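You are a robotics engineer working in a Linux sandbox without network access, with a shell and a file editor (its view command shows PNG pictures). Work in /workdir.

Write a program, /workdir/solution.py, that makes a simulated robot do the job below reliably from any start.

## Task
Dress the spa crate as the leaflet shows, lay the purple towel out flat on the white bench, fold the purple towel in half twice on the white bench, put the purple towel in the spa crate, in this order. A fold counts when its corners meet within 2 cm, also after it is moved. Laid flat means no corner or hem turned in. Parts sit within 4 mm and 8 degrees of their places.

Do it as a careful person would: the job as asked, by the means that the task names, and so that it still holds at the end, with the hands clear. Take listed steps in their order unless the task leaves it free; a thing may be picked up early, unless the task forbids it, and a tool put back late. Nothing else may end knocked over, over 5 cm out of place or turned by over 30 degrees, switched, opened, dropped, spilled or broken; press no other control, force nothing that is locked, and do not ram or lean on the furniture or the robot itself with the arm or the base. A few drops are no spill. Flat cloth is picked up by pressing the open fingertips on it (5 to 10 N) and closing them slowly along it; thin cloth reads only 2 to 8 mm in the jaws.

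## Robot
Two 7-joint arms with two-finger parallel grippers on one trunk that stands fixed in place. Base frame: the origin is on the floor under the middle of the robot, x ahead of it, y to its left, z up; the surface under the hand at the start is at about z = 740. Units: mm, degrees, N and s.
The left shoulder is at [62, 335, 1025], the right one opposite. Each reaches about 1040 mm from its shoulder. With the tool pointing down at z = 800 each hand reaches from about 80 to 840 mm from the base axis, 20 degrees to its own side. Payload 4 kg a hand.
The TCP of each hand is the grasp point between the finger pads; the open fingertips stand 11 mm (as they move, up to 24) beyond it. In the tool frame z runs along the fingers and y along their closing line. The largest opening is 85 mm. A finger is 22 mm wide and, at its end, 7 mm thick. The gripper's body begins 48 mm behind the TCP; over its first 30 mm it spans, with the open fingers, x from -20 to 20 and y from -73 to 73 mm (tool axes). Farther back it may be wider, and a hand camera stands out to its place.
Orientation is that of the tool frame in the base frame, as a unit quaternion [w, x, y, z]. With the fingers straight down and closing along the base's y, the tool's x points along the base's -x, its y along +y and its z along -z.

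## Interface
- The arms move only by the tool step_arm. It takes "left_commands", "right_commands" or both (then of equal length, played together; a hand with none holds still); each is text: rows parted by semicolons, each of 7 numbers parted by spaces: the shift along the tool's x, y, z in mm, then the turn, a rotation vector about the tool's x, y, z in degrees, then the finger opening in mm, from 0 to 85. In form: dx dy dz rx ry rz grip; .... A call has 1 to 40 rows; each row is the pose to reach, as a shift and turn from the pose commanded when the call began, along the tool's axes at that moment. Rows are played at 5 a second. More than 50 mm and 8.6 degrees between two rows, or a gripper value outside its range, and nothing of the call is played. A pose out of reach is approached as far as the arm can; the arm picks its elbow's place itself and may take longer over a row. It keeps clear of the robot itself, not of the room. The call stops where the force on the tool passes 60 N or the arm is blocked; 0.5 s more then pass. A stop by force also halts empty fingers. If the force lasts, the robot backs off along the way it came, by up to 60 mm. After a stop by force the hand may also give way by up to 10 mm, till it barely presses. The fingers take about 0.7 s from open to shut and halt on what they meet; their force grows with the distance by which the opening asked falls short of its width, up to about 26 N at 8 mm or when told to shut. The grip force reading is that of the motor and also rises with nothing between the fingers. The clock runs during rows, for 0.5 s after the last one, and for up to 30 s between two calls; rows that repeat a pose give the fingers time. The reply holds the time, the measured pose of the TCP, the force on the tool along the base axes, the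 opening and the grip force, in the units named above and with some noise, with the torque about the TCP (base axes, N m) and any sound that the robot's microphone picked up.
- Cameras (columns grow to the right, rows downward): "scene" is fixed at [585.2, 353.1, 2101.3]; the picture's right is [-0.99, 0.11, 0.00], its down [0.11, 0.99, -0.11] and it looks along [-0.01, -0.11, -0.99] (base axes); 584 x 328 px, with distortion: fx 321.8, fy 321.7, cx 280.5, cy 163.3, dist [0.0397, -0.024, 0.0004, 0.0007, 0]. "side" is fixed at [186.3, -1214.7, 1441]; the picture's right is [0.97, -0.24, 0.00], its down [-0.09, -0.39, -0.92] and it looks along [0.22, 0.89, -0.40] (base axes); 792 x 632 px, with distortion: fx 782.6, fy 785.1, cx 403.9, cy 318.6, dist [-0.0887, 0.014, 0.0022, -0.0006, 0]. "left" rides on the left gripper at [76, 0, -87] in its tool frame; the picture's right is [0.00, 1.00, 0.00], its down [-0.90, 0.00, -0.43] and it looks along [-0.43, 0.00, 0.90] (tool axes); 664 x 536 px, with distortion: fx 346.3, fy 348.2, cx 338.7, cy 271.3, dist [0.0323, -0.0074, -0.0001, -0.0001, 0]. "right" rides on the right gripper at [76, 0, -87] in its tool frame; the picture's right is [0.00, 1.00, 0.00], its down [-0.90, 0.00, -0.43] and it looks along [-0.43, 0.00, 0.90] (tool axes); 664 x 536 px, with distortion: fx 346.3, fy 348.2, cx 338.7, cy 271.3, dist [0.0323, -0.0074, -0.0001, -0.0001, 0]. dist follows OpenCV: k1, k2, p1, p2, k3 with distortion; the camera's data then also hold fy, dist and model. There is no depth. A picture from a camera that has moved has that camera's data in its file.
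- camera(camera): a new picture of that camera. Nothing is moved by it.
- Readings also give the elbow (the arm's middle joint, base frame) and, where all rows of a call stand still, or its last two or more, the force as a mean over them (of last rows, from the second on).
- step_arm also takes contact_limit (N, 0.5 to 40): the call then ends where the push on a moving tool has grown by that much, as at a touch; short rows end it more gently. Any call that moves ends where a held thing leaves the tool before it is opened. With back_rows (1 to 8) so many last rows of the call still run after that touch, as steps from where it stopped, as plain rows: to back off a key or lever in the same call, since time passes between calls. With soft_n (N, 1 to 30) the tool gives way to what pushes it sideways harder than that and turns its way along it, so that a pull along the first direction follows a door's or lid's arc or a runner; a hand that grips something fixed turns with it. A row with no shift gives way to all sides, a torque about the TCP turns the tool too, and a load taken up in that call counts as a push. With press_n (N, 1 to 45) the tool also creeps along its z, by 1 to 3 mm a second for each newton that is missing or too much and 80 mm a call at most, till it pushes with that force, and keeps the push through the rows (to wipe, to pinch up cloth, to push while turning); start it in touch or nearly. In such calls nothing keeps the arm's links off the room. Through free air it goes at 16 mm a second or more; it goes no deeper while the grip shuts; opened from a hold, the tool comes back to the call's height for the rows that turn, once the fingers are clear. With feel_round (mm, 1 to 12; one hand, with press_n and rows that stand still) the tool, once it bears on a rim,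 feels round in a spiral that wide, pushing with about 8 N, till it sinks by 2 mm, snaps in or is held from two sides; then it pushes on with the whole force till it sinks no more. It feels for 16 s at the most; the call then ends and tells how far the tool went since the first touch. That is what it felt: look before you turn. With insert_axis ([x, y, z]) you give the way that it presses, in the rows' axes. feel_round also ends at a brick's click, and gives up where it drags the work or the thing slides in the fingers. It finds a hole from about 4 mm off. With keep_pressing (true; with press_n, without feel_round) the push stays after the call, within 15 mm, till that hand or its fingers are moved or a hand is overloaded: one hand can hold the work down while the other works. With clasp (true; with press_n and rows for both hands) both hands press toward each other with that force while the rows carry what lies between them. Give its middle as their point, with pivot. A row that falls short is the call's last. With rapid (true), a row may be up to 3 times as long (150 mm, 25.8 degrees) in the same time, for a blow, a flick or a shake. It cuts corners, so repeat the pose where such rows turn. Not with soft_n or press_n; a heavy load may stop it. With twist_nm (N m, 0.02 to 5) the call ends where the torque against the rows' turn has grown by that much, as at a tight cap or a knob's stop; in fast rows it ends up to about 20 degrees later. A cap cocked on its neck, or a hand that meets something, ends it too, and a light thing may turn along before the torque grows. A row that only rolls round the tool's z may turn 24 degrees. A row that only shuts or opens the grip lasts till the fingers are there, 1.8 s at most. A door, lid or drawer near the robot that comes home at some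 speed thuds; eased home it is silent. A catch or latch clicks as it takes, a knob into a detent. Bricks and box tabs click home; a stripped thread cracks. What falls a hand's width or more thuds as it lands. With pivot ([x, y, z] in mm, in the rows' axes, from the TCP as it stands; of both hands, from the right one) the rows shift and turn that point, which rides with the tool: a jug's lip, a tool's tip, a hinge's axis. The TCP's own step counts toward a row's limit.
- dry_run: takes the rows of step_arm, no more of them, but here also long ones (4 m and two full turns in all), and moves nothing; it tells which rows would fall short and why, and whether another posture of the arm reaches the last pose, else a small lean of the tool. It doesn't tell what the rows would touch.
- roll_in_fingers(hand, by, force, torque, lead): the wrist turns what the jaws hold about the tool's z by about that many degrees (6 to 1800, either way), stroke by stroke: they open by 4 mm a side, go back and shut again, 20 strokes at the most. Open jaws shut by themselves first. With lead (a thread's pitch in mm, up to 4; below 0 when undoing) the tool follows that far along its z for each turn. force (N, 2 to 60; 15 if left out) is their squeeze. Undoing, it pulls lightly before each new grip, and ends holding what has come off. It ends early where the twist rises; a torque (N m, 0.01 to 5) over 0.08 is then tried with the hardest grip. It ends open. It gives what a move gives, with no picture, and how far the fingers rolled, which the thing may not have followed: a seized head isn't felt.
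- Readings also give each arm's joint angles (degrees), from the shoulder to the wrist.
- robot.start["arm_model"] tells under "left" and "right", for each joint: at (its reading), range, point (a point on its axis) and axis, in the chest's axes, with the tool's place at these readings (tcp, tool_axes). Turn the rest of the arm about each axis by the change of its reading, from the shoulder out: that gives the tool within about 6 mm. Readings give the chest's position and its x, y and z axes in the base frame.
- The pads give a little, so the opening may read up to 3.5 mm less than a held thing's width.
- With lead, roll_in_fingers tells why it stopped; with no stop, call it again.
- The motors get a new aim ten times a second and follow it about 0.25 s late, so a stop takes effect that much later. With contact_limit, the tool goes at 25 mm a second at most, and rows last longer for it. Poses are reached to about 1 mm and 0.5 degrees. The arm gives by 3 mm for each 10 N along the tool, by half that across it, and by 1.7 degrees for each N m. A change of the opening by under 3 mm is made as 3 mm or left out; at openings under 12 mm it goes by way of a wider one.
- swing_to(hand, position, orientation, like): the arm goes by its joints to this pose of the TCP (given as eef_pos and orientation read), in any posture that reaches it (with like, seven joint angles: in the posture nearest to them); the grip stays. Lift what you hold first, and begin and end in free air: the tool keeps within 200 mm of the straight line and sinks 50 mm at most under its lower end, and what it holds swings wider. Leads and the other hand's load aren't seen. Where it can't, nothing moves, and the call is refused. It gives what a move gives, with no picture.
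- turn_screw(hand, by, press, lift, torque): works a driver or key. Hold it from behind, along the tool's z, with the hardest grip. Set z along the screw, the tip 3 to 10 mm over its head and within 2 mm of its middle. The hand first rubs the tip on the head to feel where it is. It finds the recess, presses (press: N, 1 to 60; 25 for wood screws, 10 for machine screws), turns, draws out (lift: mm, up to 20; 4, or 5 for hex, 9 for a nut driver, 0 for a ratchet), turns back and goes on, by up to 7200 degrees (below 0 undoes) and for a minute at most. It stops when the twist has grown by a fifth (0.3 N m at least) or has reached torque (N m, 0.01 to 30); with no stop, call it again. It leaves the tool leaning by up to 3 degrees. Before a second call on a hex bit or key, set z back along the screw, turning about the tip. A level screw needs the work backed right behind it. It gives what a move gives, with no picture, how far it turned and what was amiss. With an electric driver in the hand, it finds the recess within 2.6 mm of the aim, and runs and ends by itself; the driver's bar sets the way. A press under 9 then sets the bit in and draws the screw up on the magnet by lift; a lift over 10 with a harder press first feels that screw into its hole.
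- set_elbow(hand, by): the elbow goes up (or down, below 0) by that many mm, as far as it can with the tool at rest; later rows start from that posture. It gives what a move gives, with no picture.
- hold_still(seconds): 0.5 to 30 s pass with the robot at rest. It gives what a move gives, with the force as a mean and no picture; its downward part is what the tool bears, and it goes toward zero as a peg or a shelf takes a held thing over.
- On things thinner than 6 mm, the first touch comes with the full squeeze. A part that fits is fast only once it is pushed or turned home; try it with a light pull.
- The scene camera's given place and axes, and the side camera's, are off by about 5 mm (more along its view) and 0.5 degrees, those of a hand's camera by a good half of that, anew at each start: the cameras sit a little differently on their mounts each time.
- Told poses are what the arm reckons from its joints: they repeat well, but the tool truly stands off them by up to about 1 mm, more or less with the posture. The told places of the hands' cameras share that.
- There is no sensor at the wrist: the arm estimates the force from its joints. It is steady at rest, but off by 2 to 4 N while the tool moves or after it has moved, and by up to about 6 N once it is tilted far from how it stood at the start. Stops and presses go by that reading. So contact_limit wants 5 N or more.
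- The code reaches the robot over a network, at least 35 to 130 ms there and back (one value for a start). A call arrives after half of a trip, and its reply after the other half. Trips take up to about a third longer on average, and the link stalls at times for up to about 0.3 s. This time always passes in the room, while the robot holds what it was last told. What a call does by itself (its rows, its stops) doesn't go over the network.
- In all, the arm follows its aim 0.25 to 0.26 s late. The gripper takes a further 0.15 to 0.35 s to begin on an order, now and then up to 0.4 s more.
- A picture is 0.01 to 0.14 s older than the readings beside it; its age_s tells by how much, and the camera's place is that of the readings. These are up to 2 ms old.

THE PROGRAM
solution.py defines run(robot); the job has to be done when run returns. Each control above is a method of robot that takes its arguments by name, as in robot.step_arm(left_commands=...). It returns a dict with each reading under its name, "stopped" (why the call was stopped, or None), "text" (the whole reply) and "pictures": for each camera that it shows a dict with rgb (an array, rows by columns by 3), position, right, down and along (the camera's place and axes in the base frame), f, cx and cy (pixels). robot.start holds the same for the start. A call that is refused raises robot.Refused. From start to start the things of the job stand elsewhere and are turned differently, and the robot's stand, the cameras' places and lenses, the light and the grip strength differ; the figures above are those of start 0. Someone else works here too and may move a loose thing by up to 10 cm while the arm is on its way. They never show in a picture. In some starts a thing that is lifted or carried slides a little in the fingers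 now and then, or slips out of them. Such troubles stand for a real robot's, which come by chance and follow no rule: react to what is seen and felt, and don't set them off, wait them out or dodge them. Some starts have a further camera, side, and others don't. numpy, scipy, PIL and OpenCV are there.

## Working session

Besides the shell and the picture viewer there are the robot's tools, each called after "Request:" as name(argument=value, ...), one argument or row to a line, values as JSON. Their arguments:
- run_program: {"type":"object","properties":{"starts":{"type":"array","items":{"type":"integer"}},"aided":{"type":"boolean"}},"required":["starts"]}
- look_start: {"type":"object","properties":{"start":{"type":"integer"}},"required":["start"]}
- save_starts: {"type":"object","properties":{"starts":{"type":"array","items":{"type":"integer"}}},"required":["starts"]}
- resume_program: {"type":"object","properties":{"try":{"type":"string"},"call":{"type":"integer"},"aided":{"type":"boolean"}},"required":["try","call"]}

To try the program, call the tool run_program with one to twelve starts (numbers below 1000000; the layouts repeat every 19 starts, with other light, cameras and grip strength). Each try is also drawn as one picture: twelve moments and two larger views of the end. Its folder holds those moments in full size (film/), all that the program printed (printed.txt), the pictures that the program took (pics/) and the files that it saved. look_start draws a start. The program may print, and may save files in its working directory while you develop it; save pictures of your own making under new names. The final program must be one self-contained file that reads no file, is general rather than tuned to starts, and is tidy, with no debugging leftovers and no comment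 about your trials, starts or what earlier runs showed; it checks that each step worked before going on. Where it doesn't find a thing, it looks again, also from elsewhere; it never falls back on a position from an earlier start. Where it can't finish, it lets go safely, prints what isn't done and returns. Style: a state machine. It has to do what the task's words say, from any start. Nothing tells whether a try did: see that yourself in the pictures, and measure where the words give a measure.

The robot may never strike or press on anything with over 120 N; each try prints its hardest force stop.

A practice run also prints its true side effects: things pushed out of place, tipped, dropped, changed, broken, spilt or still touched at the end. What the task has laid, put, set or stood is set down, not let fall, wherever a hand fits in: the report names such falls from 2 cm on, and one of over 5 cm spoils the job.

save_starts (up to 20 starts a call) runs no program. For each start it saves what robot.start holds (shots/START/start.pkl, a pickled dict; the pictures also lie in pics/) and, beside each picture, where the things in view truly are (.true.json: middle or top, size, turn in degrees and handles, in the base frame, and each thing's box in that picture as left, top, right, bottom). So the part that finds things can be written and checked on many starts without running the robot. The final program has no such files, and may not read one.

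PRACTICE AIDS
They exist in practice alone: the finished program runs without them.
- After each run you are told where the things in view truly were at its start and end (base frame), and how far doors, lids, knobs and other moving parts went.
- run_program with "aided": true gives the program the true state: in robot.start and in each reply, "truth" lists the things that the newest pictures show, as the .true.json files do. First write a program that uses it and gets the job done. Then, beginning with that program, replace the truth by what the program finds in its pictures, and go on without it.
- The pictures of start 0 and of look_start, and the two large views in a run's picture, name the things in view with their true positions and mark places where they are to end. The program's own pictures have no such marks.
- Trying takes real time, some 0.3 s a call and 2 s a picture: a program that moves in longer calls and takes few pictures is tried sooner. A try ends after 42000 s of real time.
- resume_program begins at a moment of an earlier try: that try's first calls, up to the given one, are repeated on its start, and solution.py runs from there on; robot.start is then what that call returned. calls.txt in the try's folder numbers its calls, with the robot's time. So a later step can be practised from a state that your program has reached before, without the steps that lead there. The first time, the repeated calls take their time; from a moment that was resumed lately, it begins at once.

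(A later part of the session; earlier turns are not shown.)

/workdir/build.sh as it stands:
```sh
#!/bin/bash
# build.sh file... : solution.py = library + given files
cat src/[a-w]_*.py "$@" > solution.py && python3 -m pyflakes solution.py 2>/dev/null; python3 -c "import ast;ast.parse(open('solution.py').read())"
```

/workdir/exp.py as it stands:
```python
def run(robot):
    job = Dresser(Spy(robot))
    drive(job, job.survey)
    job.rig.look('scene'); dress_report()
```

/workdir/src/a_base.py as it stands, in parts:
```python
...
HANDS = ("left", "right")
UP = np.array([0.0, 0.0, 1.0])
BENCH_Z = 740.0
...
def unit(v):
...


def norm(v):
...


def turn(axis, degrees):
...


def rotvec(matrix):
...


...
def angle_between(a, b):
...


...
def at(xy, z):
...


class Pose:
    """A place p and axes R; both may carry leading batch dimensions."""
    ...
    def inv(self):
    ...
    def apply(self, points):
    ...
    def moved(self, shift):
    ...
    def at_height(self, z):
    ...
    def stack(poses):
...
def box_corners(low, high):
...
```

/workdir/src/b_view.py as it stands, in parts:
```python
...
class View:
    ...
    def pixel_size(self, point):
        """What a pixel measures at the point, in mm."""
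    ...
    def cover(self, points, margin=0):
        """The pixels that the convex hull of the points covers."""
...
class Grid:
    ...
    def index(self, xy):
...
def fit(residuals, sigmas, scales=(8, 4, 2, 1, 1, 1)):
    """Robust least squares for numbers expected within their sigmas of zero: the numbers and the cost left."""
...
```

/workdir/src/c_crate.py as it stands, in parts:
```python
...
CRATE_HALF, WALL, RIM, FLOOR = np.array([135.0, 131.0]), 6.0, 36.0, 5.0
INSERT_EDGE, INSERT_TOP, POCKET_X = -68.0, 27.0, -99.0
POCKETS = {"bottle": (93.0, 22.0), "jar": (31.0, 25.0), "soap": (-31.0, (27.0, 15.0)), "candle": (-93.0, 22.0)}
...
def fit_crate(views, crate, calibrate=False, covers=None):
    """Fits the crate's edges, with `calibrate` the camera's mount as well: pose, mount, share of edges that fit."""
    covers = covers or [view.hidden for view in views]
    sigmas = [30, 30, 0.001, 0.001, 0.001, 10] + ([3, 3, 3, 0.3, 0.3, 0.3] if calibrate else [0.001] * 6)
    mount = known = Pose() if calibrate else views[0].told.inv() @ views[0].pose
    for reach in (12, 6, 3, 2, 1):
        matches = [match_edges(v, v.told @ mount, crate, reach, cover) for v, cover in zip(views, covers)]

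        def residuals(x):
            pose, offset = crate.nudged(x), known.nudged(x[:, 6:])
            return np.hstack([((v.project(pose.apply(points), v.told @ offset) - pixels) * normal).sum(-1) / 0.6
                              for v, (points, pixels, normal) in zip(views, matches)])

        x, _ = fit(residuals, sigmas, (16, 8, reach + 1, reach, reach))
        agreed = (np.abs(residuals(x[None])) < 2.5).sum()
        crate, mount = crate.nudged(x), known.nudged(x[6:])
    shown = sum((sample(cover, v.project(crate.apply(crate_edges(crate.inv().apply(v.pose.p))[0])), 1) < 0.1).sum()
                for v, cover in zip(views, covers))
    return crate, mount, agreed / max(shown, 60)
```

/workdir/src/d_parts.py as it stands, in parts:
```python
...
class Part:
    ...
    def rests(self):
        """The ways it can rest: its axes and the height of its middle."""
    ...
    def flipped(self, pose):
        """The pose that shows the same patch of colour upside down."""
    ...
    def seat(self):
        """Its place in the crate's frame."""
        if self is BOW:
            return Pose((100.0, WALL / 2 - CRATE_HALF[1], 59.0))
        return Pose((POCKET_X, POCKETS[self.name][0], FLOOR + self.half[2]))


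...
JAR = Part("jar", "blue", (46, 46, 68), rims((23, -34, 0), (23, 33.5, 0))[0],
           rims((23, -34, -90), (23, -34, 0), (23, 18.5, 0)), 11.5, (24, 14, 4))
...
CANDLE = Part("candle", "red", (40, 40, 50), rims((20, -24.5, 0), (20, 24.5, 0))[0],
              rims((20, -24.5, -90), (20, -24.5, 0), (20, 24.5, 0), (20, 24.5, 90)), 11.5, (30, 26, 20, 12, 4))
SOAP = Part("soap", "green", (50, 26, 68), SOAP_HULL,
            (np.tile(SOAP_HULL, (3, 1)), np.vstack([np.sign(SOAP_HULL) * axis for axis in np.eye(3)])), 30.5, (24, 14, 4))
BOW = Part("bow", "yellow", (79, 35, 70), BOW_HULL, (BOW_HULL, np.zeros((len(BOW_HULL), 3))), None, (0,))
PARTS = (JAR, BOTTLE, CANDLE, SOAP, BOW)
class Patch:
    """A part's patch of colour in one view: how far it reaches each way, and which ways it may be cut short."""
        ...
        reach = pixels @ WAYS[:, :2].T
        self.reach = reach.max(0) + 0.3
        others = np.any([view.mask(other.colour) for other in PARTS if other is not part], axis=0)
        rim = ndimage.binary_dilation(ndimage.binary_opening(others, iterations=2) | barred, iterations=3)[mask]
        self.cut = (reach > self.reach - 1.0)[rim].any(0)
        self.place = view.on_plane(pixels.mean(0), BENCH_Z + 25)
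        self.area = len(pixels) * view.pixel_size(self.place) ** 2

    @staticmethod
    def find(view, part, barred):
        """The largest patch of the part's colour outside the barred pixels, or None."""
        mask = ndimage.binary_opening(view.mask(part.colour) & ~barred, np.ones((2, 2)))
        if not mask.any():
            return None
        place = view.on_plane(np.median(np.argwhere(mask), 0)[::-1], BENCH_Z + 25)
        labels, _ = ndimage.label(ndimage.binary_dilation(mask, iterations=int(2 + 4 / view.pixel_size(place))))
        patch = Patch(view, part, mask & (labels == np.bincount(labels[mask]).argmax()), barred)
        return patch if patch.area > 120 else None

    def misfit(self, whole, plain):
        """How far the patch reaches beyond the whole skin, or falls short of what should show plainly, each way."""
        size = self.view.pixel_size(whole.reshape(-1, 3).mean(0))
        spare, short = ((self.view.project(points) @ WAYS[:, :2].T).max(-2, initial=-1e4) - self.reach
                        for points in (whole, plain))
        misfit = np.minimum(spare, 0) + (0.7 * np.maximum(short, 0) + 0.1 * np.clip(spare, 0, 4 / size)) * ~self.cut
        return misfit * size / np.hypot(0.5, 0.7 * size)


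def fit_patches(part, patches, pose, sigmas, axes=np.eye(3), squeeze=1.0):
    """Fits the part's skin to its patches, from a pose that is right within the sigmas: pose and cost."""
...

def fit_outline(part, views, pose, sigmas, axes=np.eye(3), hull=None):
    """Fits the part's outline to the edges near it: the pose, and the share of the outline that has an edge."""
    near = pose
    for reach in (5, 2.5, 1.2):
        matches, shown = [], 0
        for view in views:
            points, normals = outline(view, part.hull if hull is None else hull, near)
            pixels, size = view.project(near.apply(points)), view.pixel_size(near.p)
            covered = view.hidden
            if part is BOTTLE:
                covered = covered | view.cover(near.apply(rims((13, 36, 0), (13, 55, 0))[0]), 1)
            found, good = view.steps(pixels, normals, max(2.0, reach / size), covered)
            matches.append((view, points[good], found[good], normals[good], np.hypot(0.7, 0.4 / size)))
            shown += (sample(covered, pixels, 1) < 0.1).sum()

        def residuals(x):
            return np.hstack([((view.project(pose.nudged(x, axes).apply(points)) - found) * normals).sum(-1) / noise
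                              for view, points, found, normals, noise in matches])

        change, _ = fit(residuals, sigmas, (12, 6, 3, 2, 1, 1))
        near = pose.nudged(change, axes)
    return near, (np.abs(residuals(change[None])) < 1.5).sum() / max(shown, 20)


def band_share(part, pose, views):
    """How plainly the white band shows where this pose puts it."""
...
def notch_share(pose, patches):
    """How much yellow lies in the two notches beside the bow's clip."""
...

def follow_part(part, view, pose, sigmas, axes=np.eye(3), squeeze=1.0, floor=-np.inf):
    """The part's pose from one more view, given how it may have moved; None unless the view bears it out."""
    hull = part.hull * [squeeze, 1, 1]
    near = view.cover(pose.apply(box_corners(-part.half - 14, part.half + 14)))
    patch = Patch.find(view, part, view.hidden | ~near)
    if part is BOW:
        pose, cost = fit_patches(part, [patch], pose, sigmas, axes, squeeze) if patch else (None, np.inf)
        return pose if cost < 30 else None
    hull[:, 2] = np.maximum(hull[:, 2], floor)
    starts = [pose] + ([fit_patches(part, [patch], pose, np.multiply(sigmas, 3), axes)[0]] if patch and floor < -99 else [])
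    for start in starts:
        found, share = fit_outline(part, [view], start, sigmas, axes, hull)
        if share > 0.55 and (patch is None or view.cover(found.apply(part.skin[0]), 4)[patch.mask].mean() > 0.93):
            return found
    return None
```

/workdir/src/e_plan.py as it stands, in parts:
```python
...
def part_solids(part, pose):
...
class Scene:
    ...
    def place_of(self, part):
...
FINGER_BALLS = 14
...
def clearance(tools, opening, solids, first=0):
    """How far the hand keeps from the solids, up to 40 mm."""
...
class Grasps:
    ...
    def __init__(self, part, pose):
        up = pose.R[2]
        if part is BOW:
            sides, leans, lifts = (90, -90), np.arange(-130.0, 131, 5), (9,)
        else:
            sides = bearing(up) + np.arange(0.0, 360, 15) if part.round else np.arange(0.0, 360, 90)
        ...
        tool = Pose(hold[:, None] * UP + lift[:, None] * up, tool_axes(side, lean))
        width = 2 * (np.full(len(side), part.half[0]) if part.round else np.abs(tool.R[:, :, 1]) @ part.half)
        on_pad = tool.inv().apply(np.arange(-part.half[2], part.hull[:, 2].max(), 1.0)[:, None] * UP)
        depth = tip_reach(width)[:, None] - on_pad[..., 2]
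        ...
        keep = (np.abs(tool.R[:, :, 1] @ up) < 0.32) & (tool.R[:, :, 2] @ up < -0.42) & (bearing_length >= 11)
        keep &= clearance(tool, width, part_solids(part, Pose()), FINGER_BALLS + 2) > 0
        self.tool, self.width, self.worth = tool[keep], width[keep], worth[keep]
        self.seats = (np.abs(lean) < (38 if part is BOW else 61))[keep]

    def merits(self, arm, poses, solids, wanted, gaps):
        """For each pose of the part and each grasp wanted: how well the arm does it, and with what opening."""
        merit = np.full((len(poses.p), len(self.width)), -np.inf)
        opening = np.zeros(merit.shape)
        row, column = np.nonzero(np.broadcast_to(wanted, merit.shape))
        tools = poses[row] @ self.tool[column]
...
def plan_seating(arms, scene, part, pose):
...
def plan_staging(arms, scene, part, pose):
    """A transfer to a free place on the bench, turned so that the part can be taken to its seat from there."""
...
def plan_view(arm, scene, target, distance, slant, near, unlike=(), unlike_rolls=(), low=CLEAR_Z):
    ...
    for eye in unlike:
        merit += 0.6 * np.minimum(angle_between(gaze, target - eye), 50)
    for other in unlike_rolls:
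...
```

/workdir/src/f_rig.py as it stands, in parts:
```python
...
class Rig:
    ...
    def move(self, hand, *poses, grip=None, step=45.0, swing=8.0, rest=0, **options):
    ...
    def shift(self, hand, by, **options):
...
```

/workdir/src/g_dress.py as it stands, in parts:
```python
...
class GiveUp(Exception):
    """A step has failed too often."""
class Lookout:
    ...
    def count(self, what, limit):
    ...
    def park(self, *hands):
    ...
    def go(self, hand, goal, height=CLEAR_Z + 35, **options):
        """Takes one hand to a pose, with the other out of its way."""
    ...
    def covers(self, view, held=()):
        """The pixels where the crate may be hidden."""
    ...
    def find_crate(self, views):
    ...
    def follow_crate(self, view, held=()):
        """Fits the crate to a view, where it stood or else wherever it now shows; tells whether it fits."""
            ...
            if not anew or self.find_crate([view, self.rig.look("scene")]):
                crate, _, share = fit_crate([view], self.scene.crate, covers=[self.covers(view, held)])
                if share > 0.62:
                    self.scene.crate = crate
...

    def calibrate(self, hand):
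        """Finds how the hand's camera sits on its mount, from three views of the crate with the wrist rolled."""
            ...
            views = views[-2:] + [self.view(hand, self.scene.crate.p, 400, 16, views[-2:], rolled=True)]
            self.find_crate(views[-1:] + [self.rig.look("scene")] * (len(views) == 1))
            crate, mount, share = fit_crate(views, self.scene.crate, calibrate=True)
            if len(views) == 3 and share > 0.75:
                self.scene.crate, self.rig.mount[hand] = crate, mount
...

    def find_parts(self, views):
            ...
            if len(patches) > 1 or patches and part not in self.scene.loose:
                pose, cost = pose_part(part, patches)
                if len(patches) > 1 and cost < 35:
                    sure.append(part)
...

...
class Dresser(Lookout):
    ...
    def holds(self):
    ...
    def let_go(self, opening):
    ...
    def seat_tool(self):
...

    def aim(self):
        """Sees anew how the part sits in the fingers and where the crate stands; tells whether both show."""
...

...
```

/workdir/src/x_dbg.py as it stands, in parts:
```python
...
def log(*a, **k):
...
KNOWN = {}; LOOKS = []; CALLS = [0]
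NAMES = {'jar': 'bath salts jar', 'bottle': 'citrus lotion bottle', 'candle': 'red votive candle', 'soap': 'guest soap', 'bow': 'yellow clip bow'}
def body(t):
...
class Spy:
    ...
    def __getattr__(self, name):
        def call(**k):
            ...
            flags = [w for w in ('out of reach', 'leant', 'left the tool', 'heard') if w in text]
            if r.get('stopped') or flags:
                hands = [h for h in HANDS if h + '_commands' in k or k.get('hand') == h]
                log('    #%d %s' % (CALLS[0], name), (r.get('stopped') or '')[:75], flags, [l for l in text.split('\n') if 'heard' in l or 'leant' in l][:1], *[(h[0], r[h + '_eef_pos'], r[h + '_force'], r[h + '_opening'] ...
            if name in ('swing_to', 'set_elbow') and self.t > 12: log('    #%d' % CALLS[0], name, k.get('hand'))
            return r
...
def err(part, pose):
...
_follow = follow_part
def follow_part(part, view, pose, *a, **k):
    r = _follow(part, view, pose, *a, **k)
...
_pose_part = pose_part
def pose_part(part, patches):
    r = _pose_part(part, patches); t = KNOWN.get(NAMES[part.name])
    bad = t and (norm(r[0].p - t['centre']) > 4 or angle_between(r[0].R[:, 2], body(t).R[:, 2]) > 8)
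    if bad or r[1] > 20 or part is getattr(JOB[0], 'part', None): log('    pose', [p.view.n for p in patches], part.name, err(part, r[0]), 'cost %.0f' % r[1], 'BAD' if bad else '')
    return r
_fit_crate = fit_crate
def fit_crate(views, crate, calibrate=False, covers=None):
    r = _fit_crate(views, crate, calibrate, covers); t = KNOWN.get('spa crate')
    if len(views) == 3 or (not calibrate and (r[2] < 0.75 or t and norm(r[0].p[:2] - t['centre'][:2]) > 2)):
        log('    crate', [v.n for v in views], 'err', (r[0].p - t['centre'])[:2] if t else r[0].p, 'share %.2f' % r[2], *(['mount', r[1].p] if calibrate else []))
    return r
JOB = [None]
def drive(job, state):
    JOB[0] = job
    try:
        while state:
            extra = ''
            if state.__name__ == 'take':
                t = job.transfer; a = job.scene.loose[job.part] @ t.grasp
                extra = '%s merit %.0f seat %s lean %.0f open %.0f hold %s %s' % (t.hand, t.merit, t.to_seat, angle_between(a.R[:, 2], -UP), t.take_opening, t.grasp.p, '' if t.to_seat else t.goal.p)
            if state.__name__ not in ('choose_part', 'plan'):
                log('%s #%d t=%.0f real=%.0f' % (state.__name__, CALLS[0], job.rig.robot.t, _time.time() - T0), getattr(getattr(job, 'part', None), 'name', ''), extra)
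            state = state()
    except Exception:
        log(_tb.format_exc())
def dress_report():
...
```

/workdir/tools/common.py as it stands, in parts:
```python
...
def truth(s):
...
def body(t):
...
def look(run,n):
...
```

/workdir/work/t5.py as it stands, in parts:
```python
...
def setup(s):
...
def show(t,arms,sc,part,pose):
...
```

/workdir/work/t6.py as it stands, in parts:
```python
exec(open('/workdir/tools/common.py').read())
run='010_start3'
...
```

View /workdir/work/a.png

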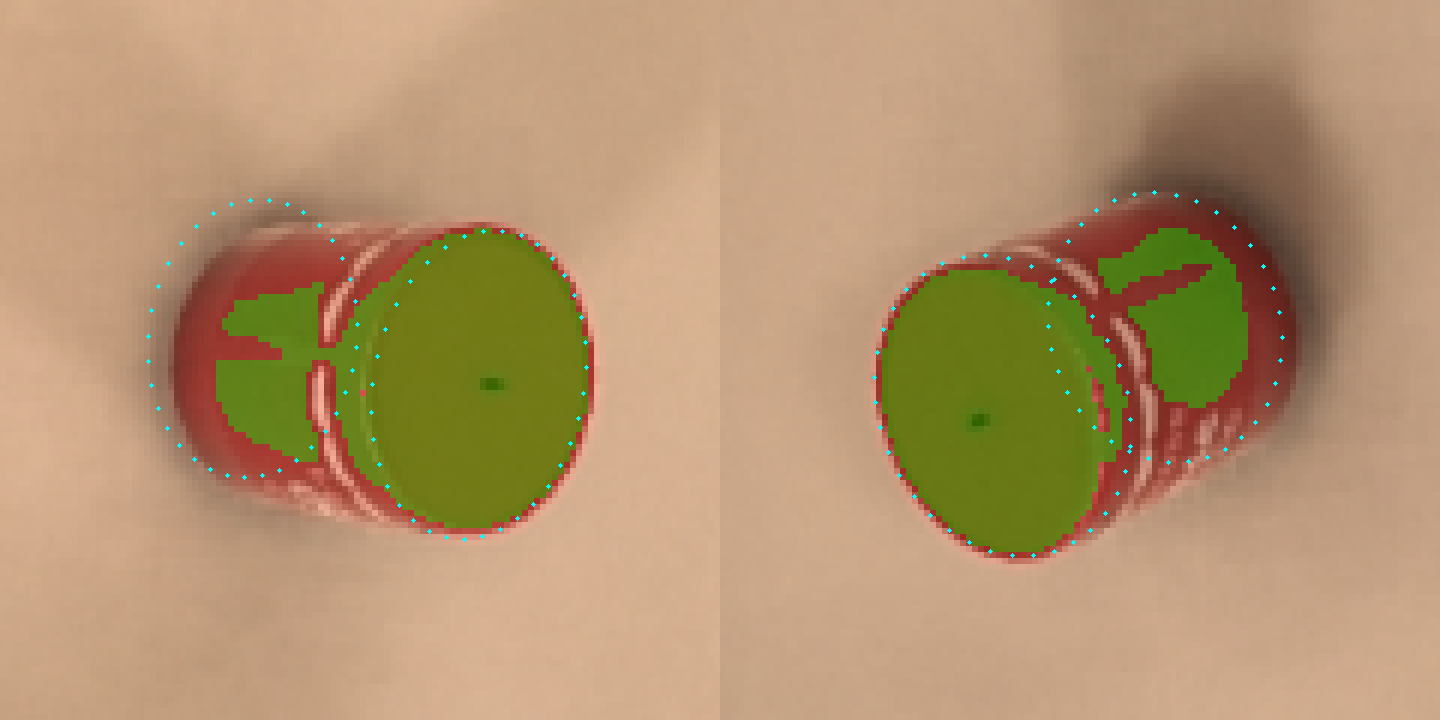

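```bash
cd /workdir && python3 - <<'EOF'
import re
def sub(f,a,b,n=1):
    s=open(f).read(); assert s.count(a)>=1,(f,a); open(f,'w').write(s.replace(a,b) if n==0 else s.replace(a,b,n))
sub('src/c_crate.py','INSERT_EDGE, INSERT_TOP, POCKET_X = -68.0, 27.0, -99.0','INSERT_EDGE, INSERT_TOP, POCKET_X, POCKET_FLOOR = -68.0, 27.0, -99.0, 8.0')
sub('src/c_crate.py','''    """Fits the crate's edges, with `calibrate` the camera's mount as well: pose, mount, share of edges that fit."""''',
 '''    """Fits the crate's edges, with `calibrate` the camera's mount too: pose, mount, points that fit, points in view."""''')
sub('src/c_crate.py','return crate, mount, agreed / max(shown, 60)','return crate, mount, agreed, shown')
sub('src/d_parts.py','FLOOR + self.half[2]','POCKET_FLOOR + self.half[2]')
s=open('src/d_parts.py').read()
a=s.index('def pose_part'); b=s.index('def follow_part')
s=s[:a]+'''def pose_part(part, patches):
    """The resting pose that explains the patches and the outline best, and whether it explains them well."""
    views = [patch.view for patch in patches]
    place = max(patches, key=lambda patch: patch.area).place
    fits = [fit_patches(part, patches, Pose(at(place, BENCH_Z + 4 + height), axes), (200, 200, 4, 3, 3, 30))
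            for axes, height in part.rests()]
    if part is BOW:
        pose, cost = min(fits, key=lambda found: found[1] + 40 * notch_share(found[0], patches))
        return pose, cost < 35
    fits = fits[:1] + sorted(fits[1:], key=lambda found: found[1])[:3]
    if len(patches) > 1:
        pose, cost = fit_patches(part, patches, min(fits, key=lambda found: found[1])[0], (30, 30, 15, 12, 12, 30))
        fits.append((pose, cost + 4))
    options = []
    for pose, cost in fits:
        if abs(pose.R[2, 2]) < 0.7:
            pose = max(pose, part.flipped(pose), key=lambda option: band_share(part, option, views))
        pose, share = fit_outline(part, views, pose, (5, 5, 3, 3, 3, 5))
        options.append((cost + 50 * (1 - share), pose))
    cost, pose = min(options, key=lambda option: option[0])
    return pose, cost < 45


'''+s[b:]
s=s.replace('def follow_part(part, view, pose, sigmas, axes=np.eye(3), squeeze=1.0, floor=-np.inf):','def follow_part(part, view, pose, sigmas, axes=np.eye(3), squeeze=1.0):')
s=s.replace('''    hull = part.hull * [squeeze, 1, 1]
    near = view.cover(pose.apply(box_corners(-part.half - 14, part.half + 14)))
    patch = Patch.find(view, part, view.hidden | ~near)
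''','''    patch = Patch.near(view, part, pose)
''')
s=s.replace('''    hull[:, 2] = np.maximum(hull[:, 2], floor)
''','').replace(' if patch and floor < -99 else [])',' if patch else [])').replace('sigmas, axes, hull)','sigmas, axes)')
s=s.replace('sigmas, axes=np.eye(3), hull=None):','sigmas, axes=np.eye(3)):').replace('part.hull if hull is None else hull','part.hull')
s=s.replace('''        if share > 0.55 and (patch is None or view.cover(found.apply(part.skin[0]), 4)[patch.mask].mean() > 0.93):''','''        if share > 0.55 and (patch is None or patch.lies_on(part, found)):''')
s=s.replace('''    def misfit(self, whole, plain):''','''    @staticmethod
    def near(view, part, pose):
        return Patch.find(view, part, view.hidden | ~view.cover(pose.apply(box_corners(-part.half - 14, part.half + 14))))

    def lies_on(self, part, pose):
        """Whether the patch keeps within the part's skin at that pose."""
        margin = max(3, 2.5 / self.view.pixel_size(pose.p))
        return self.view.cover(pose.apply(part.skin[0]), margin)[self.mask].mean() > 0.93

    def misfit(self, whole, plain):''')
open('src/d_parts.py','w').write(s)

sub('src/e_plan.py','''        merit += 0.6 * np.minimum(angle_between(gaze, target - eye), 50)''','''        merit += 30 * np.minimum(np.abs(np.cross(gaze, unit(target - eye))[:, 2]) / 0.3, 1)''')
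sub('src/e_plan.py','''        width = 2 * (np.full(len(side), part.half[0]) if part.round else np.abs(tool.R[:, :, 1]) @ part.half)
''','''        width = 2 * (np.full(len(side), part.half[0]) if part.round else np.abs(tool.R[:, :, 1]) @ part.half)
''')
sub('src/e_plan.py','''        keep &= clearance(tool, width, part_solids(part, Pose()), FINGER_BALLS + 2) > 0
        self.tool, self.width, self.worth = tool[keep], width[keep], worth[keep]
        self.seats = (np.abs(lean) < (38 if part is BOW else 61))[keep]
''','''        keep &= clearance(tool, width, part_solids(part, Pose()), FINGER_BALLS + 2) > 0
        ways = list(zip(tool.p[keep], tool.R[keep], width[keep], worth[keep], np.abs(lean[keep]) < (38 if part is BOW else 61)))
        if abs(up[2]) < 0.3 and part in (JAR, CANDLE, SOAP):
            for end, roll in product((UP, -UP), np.arange(-30.0, 31, 10)):
                down = -turn(UP, roll) @ unit(up * [1, 1, 0])
                ways.append((-6 * down, np.stack([np.cross(end, down), end, down], -1), 2 * part.half[2], 5, False))
        places, axes, self.width, self.worth, self.seats = map(np.array, zip(*ways))
        self.tool = Pose(places, axes)
''')

g='src/g_dress.py'
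sub(g,'''                crate, _, share = fit_crate([view], self.scene.crate, covers=[self.covers(view, held)])
                if share > 0.62:''','''                crate, _, agreed, shown = fit_crate([view], self.scene.crate, covers=[self.covers(view, held)])
                if agreed > max(70, 0.7 * shown):''')
sub(g,'''    def calibrate(self, hand):''','''    def watch_crate(self, hand, held=lambda: (), grip=85):
        """Looks at the whole crate until its edges fit; gives that view."""
        views = []
        for _ in range(5):
            views.append(self.view(hand, self.scene.crate.p, 370, 10, views[-2:], rolled=True, grip=grip))
            if self.follow_crate(views[-1], held()):
                return views[-1]
        raise GiveUp("the crate's edges don't show")

    def calibrate(self, hand):''')
sub(g,'''            self.find_crate(views[-1:] + [self.rig.look("scene")] * (len(views) == 1))
            crate, mount, share = fit_crate(views, self.scene.crate, calibrate=True)
            if len(views) == 3 and share > 0.75:''','''            self.find_crate(views[-1:])
            crate, mount, agreed, shown = fit_crate(views, self.scene.crate, calibrate=True)
            if len(views) == 3 and agreed > max(200, 0.75 * shown):''')
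sub(g,'''                pose, cost = pose_part(part, patches)
                if len(patches) > 1 and cost < 35:''','''                pose, fits = pose_part(part, patches)
                if len(patches) > 1 and fits:''')
s=open(g).read()
a=s.index('    def aim(self):')
s=s[:a]+'''    def held_solids(self):
        return part_solids(self.part, self.rig.pose(self.transfer.hand) @ self.in_hand)

    def see_in_hand(self, view):
        """Notes how the part now sits in the fingers."""
        squeeze = min(1.0, (view.opening + 1) / 79) if self.part is BOW else 1.0
        seen = follow_part(self.part, view, view.tool @ self.in_hand, (2, 0.5, 2, 1, 2.5, 1.5), view.tool.R, squeeze)
        if seen:
            self.in_hand = view.tool.inv() @ seen

    def crate_has_moved(self, view):
        crate, _, agreed, shown = fit_crate([view], self.scene.crate, covers=[self.covers(view, self.held_solids())])
        return shown > 70 and (agreed < 0.4 * shown or agreed > 0.75 * shown and norm(crate.p - self.scene.crate.p) > 7)

    def bring_to_seat(self):
        """Looks at the crate with the part in hand, and goes over the seat."""
        rig, hand = self.rig, self.transfer.hand
        for _ in range(2):
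            view = self.watch_crate(hand, self.held_solids, None)
            if not self.holds():
                return self.recover
            self.see_in_hand(view)
            there = self.go(hand, self.seat_tool().at_height(self.carry_z), self.carry_z, step=35)
            if not self.holds():
                return self.recover
            view = rig.look(hand)
            if there and not self.crate_has_moved(view):
                break
        self.see_in_hand(view)
        return self.seat if there else self.put_back

    def seat(self):
        """Lowers the part into its pocket, or the bow's clip onto the wall, trying to either side if it is held up."""
        rig, hand, bow = self.rig, self.transfer.hand, self.part is BOW
        mouth = 13 if bow else INSERT_TOP - POCKET_FLOOR
        across = self.scene.crate.R[:, 1] if bow else unit(at(np.cross(rig.pose(hand).R[:, 1], UP), 0))
        rig.move(hand, self.seat_tool().at_height(self.carry_z), step=10)
        for offset in (0, 0, 2, -2, 4, -4):
            if rig.move(hand, self.seat_tool().moved((mouth + 14) * UP), step=5, contact_limit=9):
                break
            self.see_in_hand(rig.look(hand))
            tool = self.seat_tool().moved(offset * across)
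            rig.move(hand, tool.moved((mouth + 5) * UP), step=5, rest=1)
            rig.move(hand, tool.moved(-4 * UP), step=2.5, contact_limit=14 if bow else 7)
            if not self.holds():
                break
            if rig.pose(hand).p[2] < tool.p[2] + (3.5 if bow else 8):
                self.scene.seated[self.part] = self.transfer.goal
                self.let_go(self.transfer.leave_opening)
                return self.check_part
            rig.shift(hand, 10 * UP, step=5)
        return self.put_back if self.holds() else self.recover

    def sits(self, part, view):
        """Whether the view shows the part in its place."""
        pose = self.scene.place_of(part)
        if part is BOW:
            seen = follow_part(part, view, pose, (3, 2, 3, 4, 4, 3))
            return seen is not None and norm(seen.p - pose.p) < 4 and norm(rotvec(pose.R.T @ seen.R)) < 8
        patch = Patch.near(view, part, pose)
        return patch is not None and patch.lies_on(part, pose)

    def check_part(self):
        """Sees that the part sits in its place; if not, it counts as loose again."""
        hand, part, views = self.transfer.hand, self.part, []
        self.watch_crate(hand)
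        for _ in range(3):
            views.append(self.view(hand, self.scene.place_of(part).p, 280, 35, views))
            if self.sits(part, views[-1]):
                return self.choose_part
        self.scene.loose[part] = self.scene.crate @ self.scene.seated.pop(part)
        return self.choose_part

    def check_crate(self):
        self.park(*HANDS)
        return None
'''
open(g,'w').write(s)

x='src/x_dbg.py'
sub(x,"if bad or r[1] > 20 or part is getattr(JOB[0], 'part', None): log('    pose', [p.view.n for p in patches], part.name, err(part, r[0]), 'cost %.0f' % r[1], 'BAD' if bad else '')",
 "if bad and r[1] and len(patches) > 1 or part is getattr(JOB[0], 'part', None): log('    pose', [p.view.n for p in patches], part.name, err(part, r[0]), r[1], 'BAD' if bad else '')")
sub(x,"(not calibrate and (r[2] < 0.75 or t and norm(r[0].p[:2] - t['centre'][:2]) > 2))","(not calibrate and (r[2] < 0.75 * r[3] or r[2] < 70 or t and norm(r[0].p[:2] - t['centre'][:2]) > 2))")
sub(x,"'share %.2f' % r[2]","'share %d/%d' % r[2:]")
sub(x,"if name in ('swing_to', 'set_elbow') and self.t > 12","if name == 'swing_to' and self.t > 14")
sub(x,"if r.get('stopped') or flags:","if (r.get('stopped') or flags) and name != 'set_elbow':")
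sub(x,"(r.get('stopped') or '')[:75]","(r.get('stopped') or '').replace('stopped in ', '').replace('the force on the tool changed', 'touch')[:42]")
EOF
cat > work/t7.py <<'EOF'
exec(open('/workdir/tools/common.py').read())
import re
NAMES = {'jar': 'bath salts jar', 'bottle': 'citrus lotion bottle', 'candle': 'red votive candle', 'soap': 'guest soap', 'bow': 'yellow clip bow'}
P={p.name:p for p in PARTS}
for run in sys.argv[1:]:
  seen=set()
  for line in open(f'/workdir/runs/{run}/log.txt'):
    m=re.match(r'    pose \[(.*?)\] (\w+) (.*)',line)
    if not m or m.group(2)=='bow': continue
    ns=[int(x) for x in m.group(1).split(',')]; part=P[m.group(2)]
    if len(ns)<2: continue
    vs=[look(run,n) for n in ns]; t=vs[-1].truth[NAMES[part.name]]
    key=(part.name,tuple(t['centre']))
    if key in seen and np.random.rand()<0.7: continue
    seen.add(key)
    B=body(t)
    ps=[Patch.find(v,part,v.hidden|~v.cover(box_corners(B.p-70,B.p+70))) for v in vs]; ps=[p for p in ps if p]
    if not ps: continue
    t0=time.time(); pose,ok=pose_part(part,ps)
    print(run,ns,part.name,'tilt',t['tilt'],pose.p-B.p,'dz %.0f'%angle_between(pose.R[:,2],B.R[:,2]),ok,'%.1fs'%(time.time()-t0),'| was',m.group(3)[:50])
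EOF
python3 work/t7.py 010_start1 010_start2 010_start3 010_start4 010_start5
```

```text
010_start1 [30, 28, 19] soap tilt 13 [ 0.19  0.23 -0.21] dz 23 True 0.6s | was err [ 0.4 -0.3  0.3] dz 24 dx 10 cost 4 BAD
010_start1 [34, 32] jar tilt 0 [0.28 0.67 0.83] dz 0 True 0.6s | was err [0.3 0.7 0.8] dz 0 dx 0 cost 2 
010_start1 [32, 34] bottle tilt 0 [-1.25  2.18  1.26] dz 1 True 0.6s | was err [ 9.7 18.6 -8.6] dz 25 dx 0 cost 23 BAD
010_start1 [58, 60] jar tilt 0 [-11.85   7.03  -3.6 ] dz 2 True 0.6s | was err [-11.9   7.   -3.6] dz 2 dx 0 cost 4 BAD
010_start1 [58, 60] candle tilt 0 [ 2.27  1.8  12.61] dz 2 True 0.6s | was err [ 2.3  1.8 12.6] dz 2 dx 0 cost 9 BAD
010_start1 [65, 67] soap tilt 13 [ 1.35 -0.11  0.41] dz 22 True 0.5s | was err [ 1.4 -0.1  0.4] dz 22 dx 10 cost 5 BAD
010_start1 [69, 67] candle tilt 0 [0.89 2.05 4.15] dz 1 True 0.6s | was err [0.9 2.1 4.1] dz 1 dx 0 cost 6 BAD
010_start1 [98, 100] jar tilt 0 [-7.01 -1.69  0.56] dz 7 True 0.5s | was err [-7.  -1.7  0.6] dz 7 dx 0 cost 3 BAD
010_start1 [104, 106] jar tilt 0 [-0.81  1.23  0.36] dz 3 True 0.5s | was err [-0.8  1.2  0.4] dz 3 dx 0 cost 4 
010_start1 [131, 129] jar tilt 0 [-0.3   0.86  0.25] dz 1 True 0.6s | was err [-0.3  0.9  0.3] dz 1 dx 0 cost 4 
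010_start1 [158, 154] jar tilt 0 [ 4.99 -3.58 -0.47] dz 8 True 0.5s | was err [ 5.  -3.6 -0.5] dz 8 dx 0 cost 3 BAD
010_start1 [181, 183] soap tilt 13 [ 2.34 -1.8   0.7 ] dz 27 True 0.5s | was err [ 2.3 -1.8  0.7] dz 27 dx 10 cost 2 BAD
010_start1 [208, 206] jar tilt 0 [  4.89  -9.34 -27.44] dz 25 True 0.6s | was err [  4.9  -9.3 -27.4] dz 25 dx 0 cost 4 BAD
010_start1 [206, 208] soap tilt 13 [ 1.76 -0.58  0.19] dz 24 True 0.4s | was err [ 1.9 -0.5  0.3] dz 24 dx 11 cost 2 BAD
010_start2 [31, 29, 23] bottle tilt 0 [ 0.81  2.2  -1.77] dz 3 False 0.9s | was err [-0.6  1.9  1.7] dz 1 dx 0 cost 38 
010_start2 [35, 33] jar tilt 0 [0.06 1.83 0.65] dz 1 True 0.5s | was err [0.1 1.8 0.7] dz 1 dx 0 cost 2 
010_start2 [85, 83] bottle tilt 0 [-0.9   1.48  2.45] dz 0 True 0.6s | was err [-0.9  1.5  2.5] dz 0 dx 0 cost 4 
010_start2 [112, 110] bottle tilt 0 [-1.25  0.98  2.64] dz 0 True 0.5s | was err [-1.3  1.   2.6] dz 0 dx 0 cost 5 
010_start3 [33, 35] jar tilt 90 [-0.7  -0.12 -0.52] dz 4 True 0.6s | was err [-0.7 -0.1 -0.5] dz 4 dx 0 cost 3 
010_start3 [33, 35] candle tilt 0 [ 0.07  1.82 -0.43] dz 1 True 0.7s | was err [13.4  8.5 -2.5] dz 103 dx 0 cost 31 BAD
010_start3 [54, 57] bottle tilt 0 [-0.69  0.77 -0.08] dz 1 True 0.6s | was err [-0.7  0.8 -0.1] dz 1 dx 0 cost 3 
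010_start3 [132, 130] candle tilt 0 [-1.08  1.33  0.51] dz 1 True 0.6s | was err [-1.1  1.3  0.5] dz 1 dx 0 cost 6 
010_start3 [153, 151] soap tilt 0 [-0.16  1.28 -0.33] dz 1 True 0.5s | was err [-0.2  1.3 -0.3] dz 1 dx 178 cost 5 
010_start4 [23, 29, 31] bottle tilt 0 [-0.05 -1.65  4.24] dz 0 True 0.9s | was err [-1.  -2.3  3.3] dz 1 dx 0 cost 9 BAD
010_start4 [23, 29, 31] candle tilt 90 [-0.84 -2.24  3.02] dz 2 True 0.9s | was err [ -7.4 -11.5   3.9] dz 78 dx 0 cost 19 BAD
010_start4 [23, 31, 29] soap tilt 0 [-0.85 -2.41  1.89] dz 2 True 0.6s | was err [-3.3 -3.4  2.4] dz 1 dx 174 cost 10 BAD
010_start4 [35, 33] jar tilt 0 [-0.46 -0.47  1.68] dz 0 True 0.5s | was err [-0.5 -0.5  1.7] dz 0 dx 0 cost 2 
010_start4 [35, 33] bottle tilt 0 [-0.58 -3.42  4.11] dz 1 True 0.6s | was err [-0.5 -3.4  4. ] dz 1 dx 0 cost 17 BAD
010_start4 [49, 47] jar tilt 90 [ 0.1  -0.27  1.  ] dz 175 True 0.6s | was err [ 0.1 -0.3  1. ] dz 175 dx 0 cost 4 BAD
010_start4 [71, 73] jar tilt 90 [0.51 0.86 0.17] dz 178 True 0.6s | was err [ 0.8 -5.9  9.6] dz 179 dx 0 cost 10 BAD
010_start4 [93, 91] jar tilt 90 [0.44 1.41 0.19] dz 179 True 0.6s | was err [0.4 1.5 0.1] dz 179 dx 0 cost 13 BAD
010_start4 [95, 97] jar tilt 90 [0.41 1.64 0.1 ] dz 179 True 0.6s | was err [0.4 1.6 0.1] dz 179 dx 0 cost 12 BAD
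010_start4 [103, 105] jar tilt 90 [0.49 1.42 0.3 ] dz 179 True 0.7s | was err [0.5 1.4 0.3] dz 179 dx 0 cost 10 BAD
010_start5 [23, 29, 31] soap tilt 90 [ 0.22 -2.1  -2.  ] dz 7 True 1.1s | was err [-0.4 -2.5 -1.4] dz 8 dx 1 cost 17 BAD
010_start5 [36, 33] jar tilt 0 [0.69 0.74 0.23] dz 0 True 0.6s | was err [0.7 0.7 0.2] dz 0 dx 0 cost 2 
010_start5 [36, 33] bottle tilt 0 [ 4.48 -1.22  0.49] dz 2 True 0.6s | was err [ 4.6 -1.2  0.4] dz 2 dx 0 cost 5 BAD
010_start5 [61, 59] jar tilt 0 [-6.46 -2.96 -0.78] dz 3 True 0.6s | was err [-6.5 -3.  -0.8] dz 3 dx 0 cost 5 BAD
010_start5 [83, 81] bottle tilt 0 [1.19 0.09 0.13] dz 0 True 0.6s | was err [1.2 0.1 0.1] dz 0 dx 0 cost 3 
010_start5 [81, 83] soap tilt 90 [ 0.58  0.59 -2.51] dz 1 True 0.7s | was err [ 1.1 -0.  -3.8] dz 2 dx 11 cost 26 
```

```bash
cd /workdir && python3 - <<'EOF'
s=open('src/x_dbg.py').read()
s=s.replace("def drive(job, state):","def drive(job, state, limit=520):").replace("        while state:\n","        while state and job.rig.robot.t < limit:\n")
s=s.replace("        log(_tb.format_exc())","        log(''.join(_tb.format_exc().splitlines(True)[-6:]))")
open('src/x_dbg.py','w').write(s)
EOF
./build.sh src/x_dbg.py exp.py; sed -n 1,30p work/t5.py | head -50; cat > work/t8.py <<'EOF'
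exec(open('/workdir/work/t5.py').read().split('for s in')[0])
EOF
```

```text
exec(open('/workdir/tools/common.py').read())
NAMES={'jar':'bath salts jar','bottle':'citrus lotion bottle','candle':'red votive candle','soap':'guest soap','bow':'yellow clip bow'}
def setup(s):
    st=pickle.load(open(f'shots/{s}/start.pkl','rb')); T=truth(s)
    arms={h:Arm(st['arm_model'][h],np.array(st['chest position'])) for h in HANDS}
    sc=Scene(); sc.crate=flat(T['spa crate']); v=[load(f'shots/{s}/pics/000_scene.png')]
    sc.leaflet,_=locate(v,LEAFLET_MARKS,np.arange(-130,-49,3.))
    if 'spa goods board' in T: sc.board=flat(T['spa goods board'])
    for p in PARTS:
        if NAMES[p.name] in T: sc.loose[p]=body(T[NAMES[p.name]])
    return arms,sc
def show(t,arms,sc,part,pose):
    if t is None: return 'NONE'
    a=pose@t.grasp; b=(sc.crate@t.goal if t.to_seat else t.goal)@t.grasp; so=sc.solids(part)
    return '%s m%.0f h%.0f w%.0f/%.0f/%.0f e%.0f/%.0f c%.0f/%.0f l%.0f/%.0f'%(t.hand[0],t.merit,t.grasp.p[2],t.width,t.take_opening,t.leave_opening,arms[t.hand].ease(a),arms[t.hand].ease(b),clearance(a,t.take_opening,so),clearance(b,t.leave_opening,so),angle_between(a.R[:,2],-UP),angle_between(b.R[:,2],-UP))+('' if t.to_seat else ' @%d,%d'%tuple(t.goal.p[:2]))
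if __name__=='__main__':
  for s in range(19):
    arms,sc=setup(s); out=[]; t0=time.time()
    for part in PARTS:
        if part not in sc.loose: out.append(part.name+' ?'); continue
        pose=sc.loose[part]; t=plan_seating(arms,sc,part,pose); o=''
        if t is None or t.merit<150:
            o=part.name+' '+show(t,arms,sc,part,pose)+' || '+show(plan_staging(arms,sc,part,pose),arms,sc,part,pose); out.append(o)
        elif s<0: out.append(part.name+' '+show(t,arms,sc,part,pose))
        sc.seated[part]=part.seat(); del sc.loose[part]
    print(s,'%.0fs'%(time.time()-t0),'\n     '.join(out))
```

```bash
cd /workdir && cat > work/t8.py <<'EOF'
exec(open('/workdir/work/t5.py').read().split("if __name__")[0])
arms,sc=setup(4)
pose=Pose((492,-91,763),turn(UP,92)@turn((1,0,0),90))
sc.loose[JAR]=pose
print(show(plan_seating(arms,sc,JAR,pose),arms,sc,JAR,pose), '|', show(plan_staging(arms,sc,JAR,pose),arms,sc,JAR,pose))
pose=body(truth(4)['yellow clip bow']); print(show(plan_staging(arms,sc,BOW,pose),arms,sc,BOW,pose))
EOF
python3 work/t8.py
```

```text
NONE | r m191 h-0 w68/85/82 e27/36 c10/17 l0/0 @615,-265
r m185 h2 w79/85/85 e37/47 c8/8 l25/25 @475,-300
```

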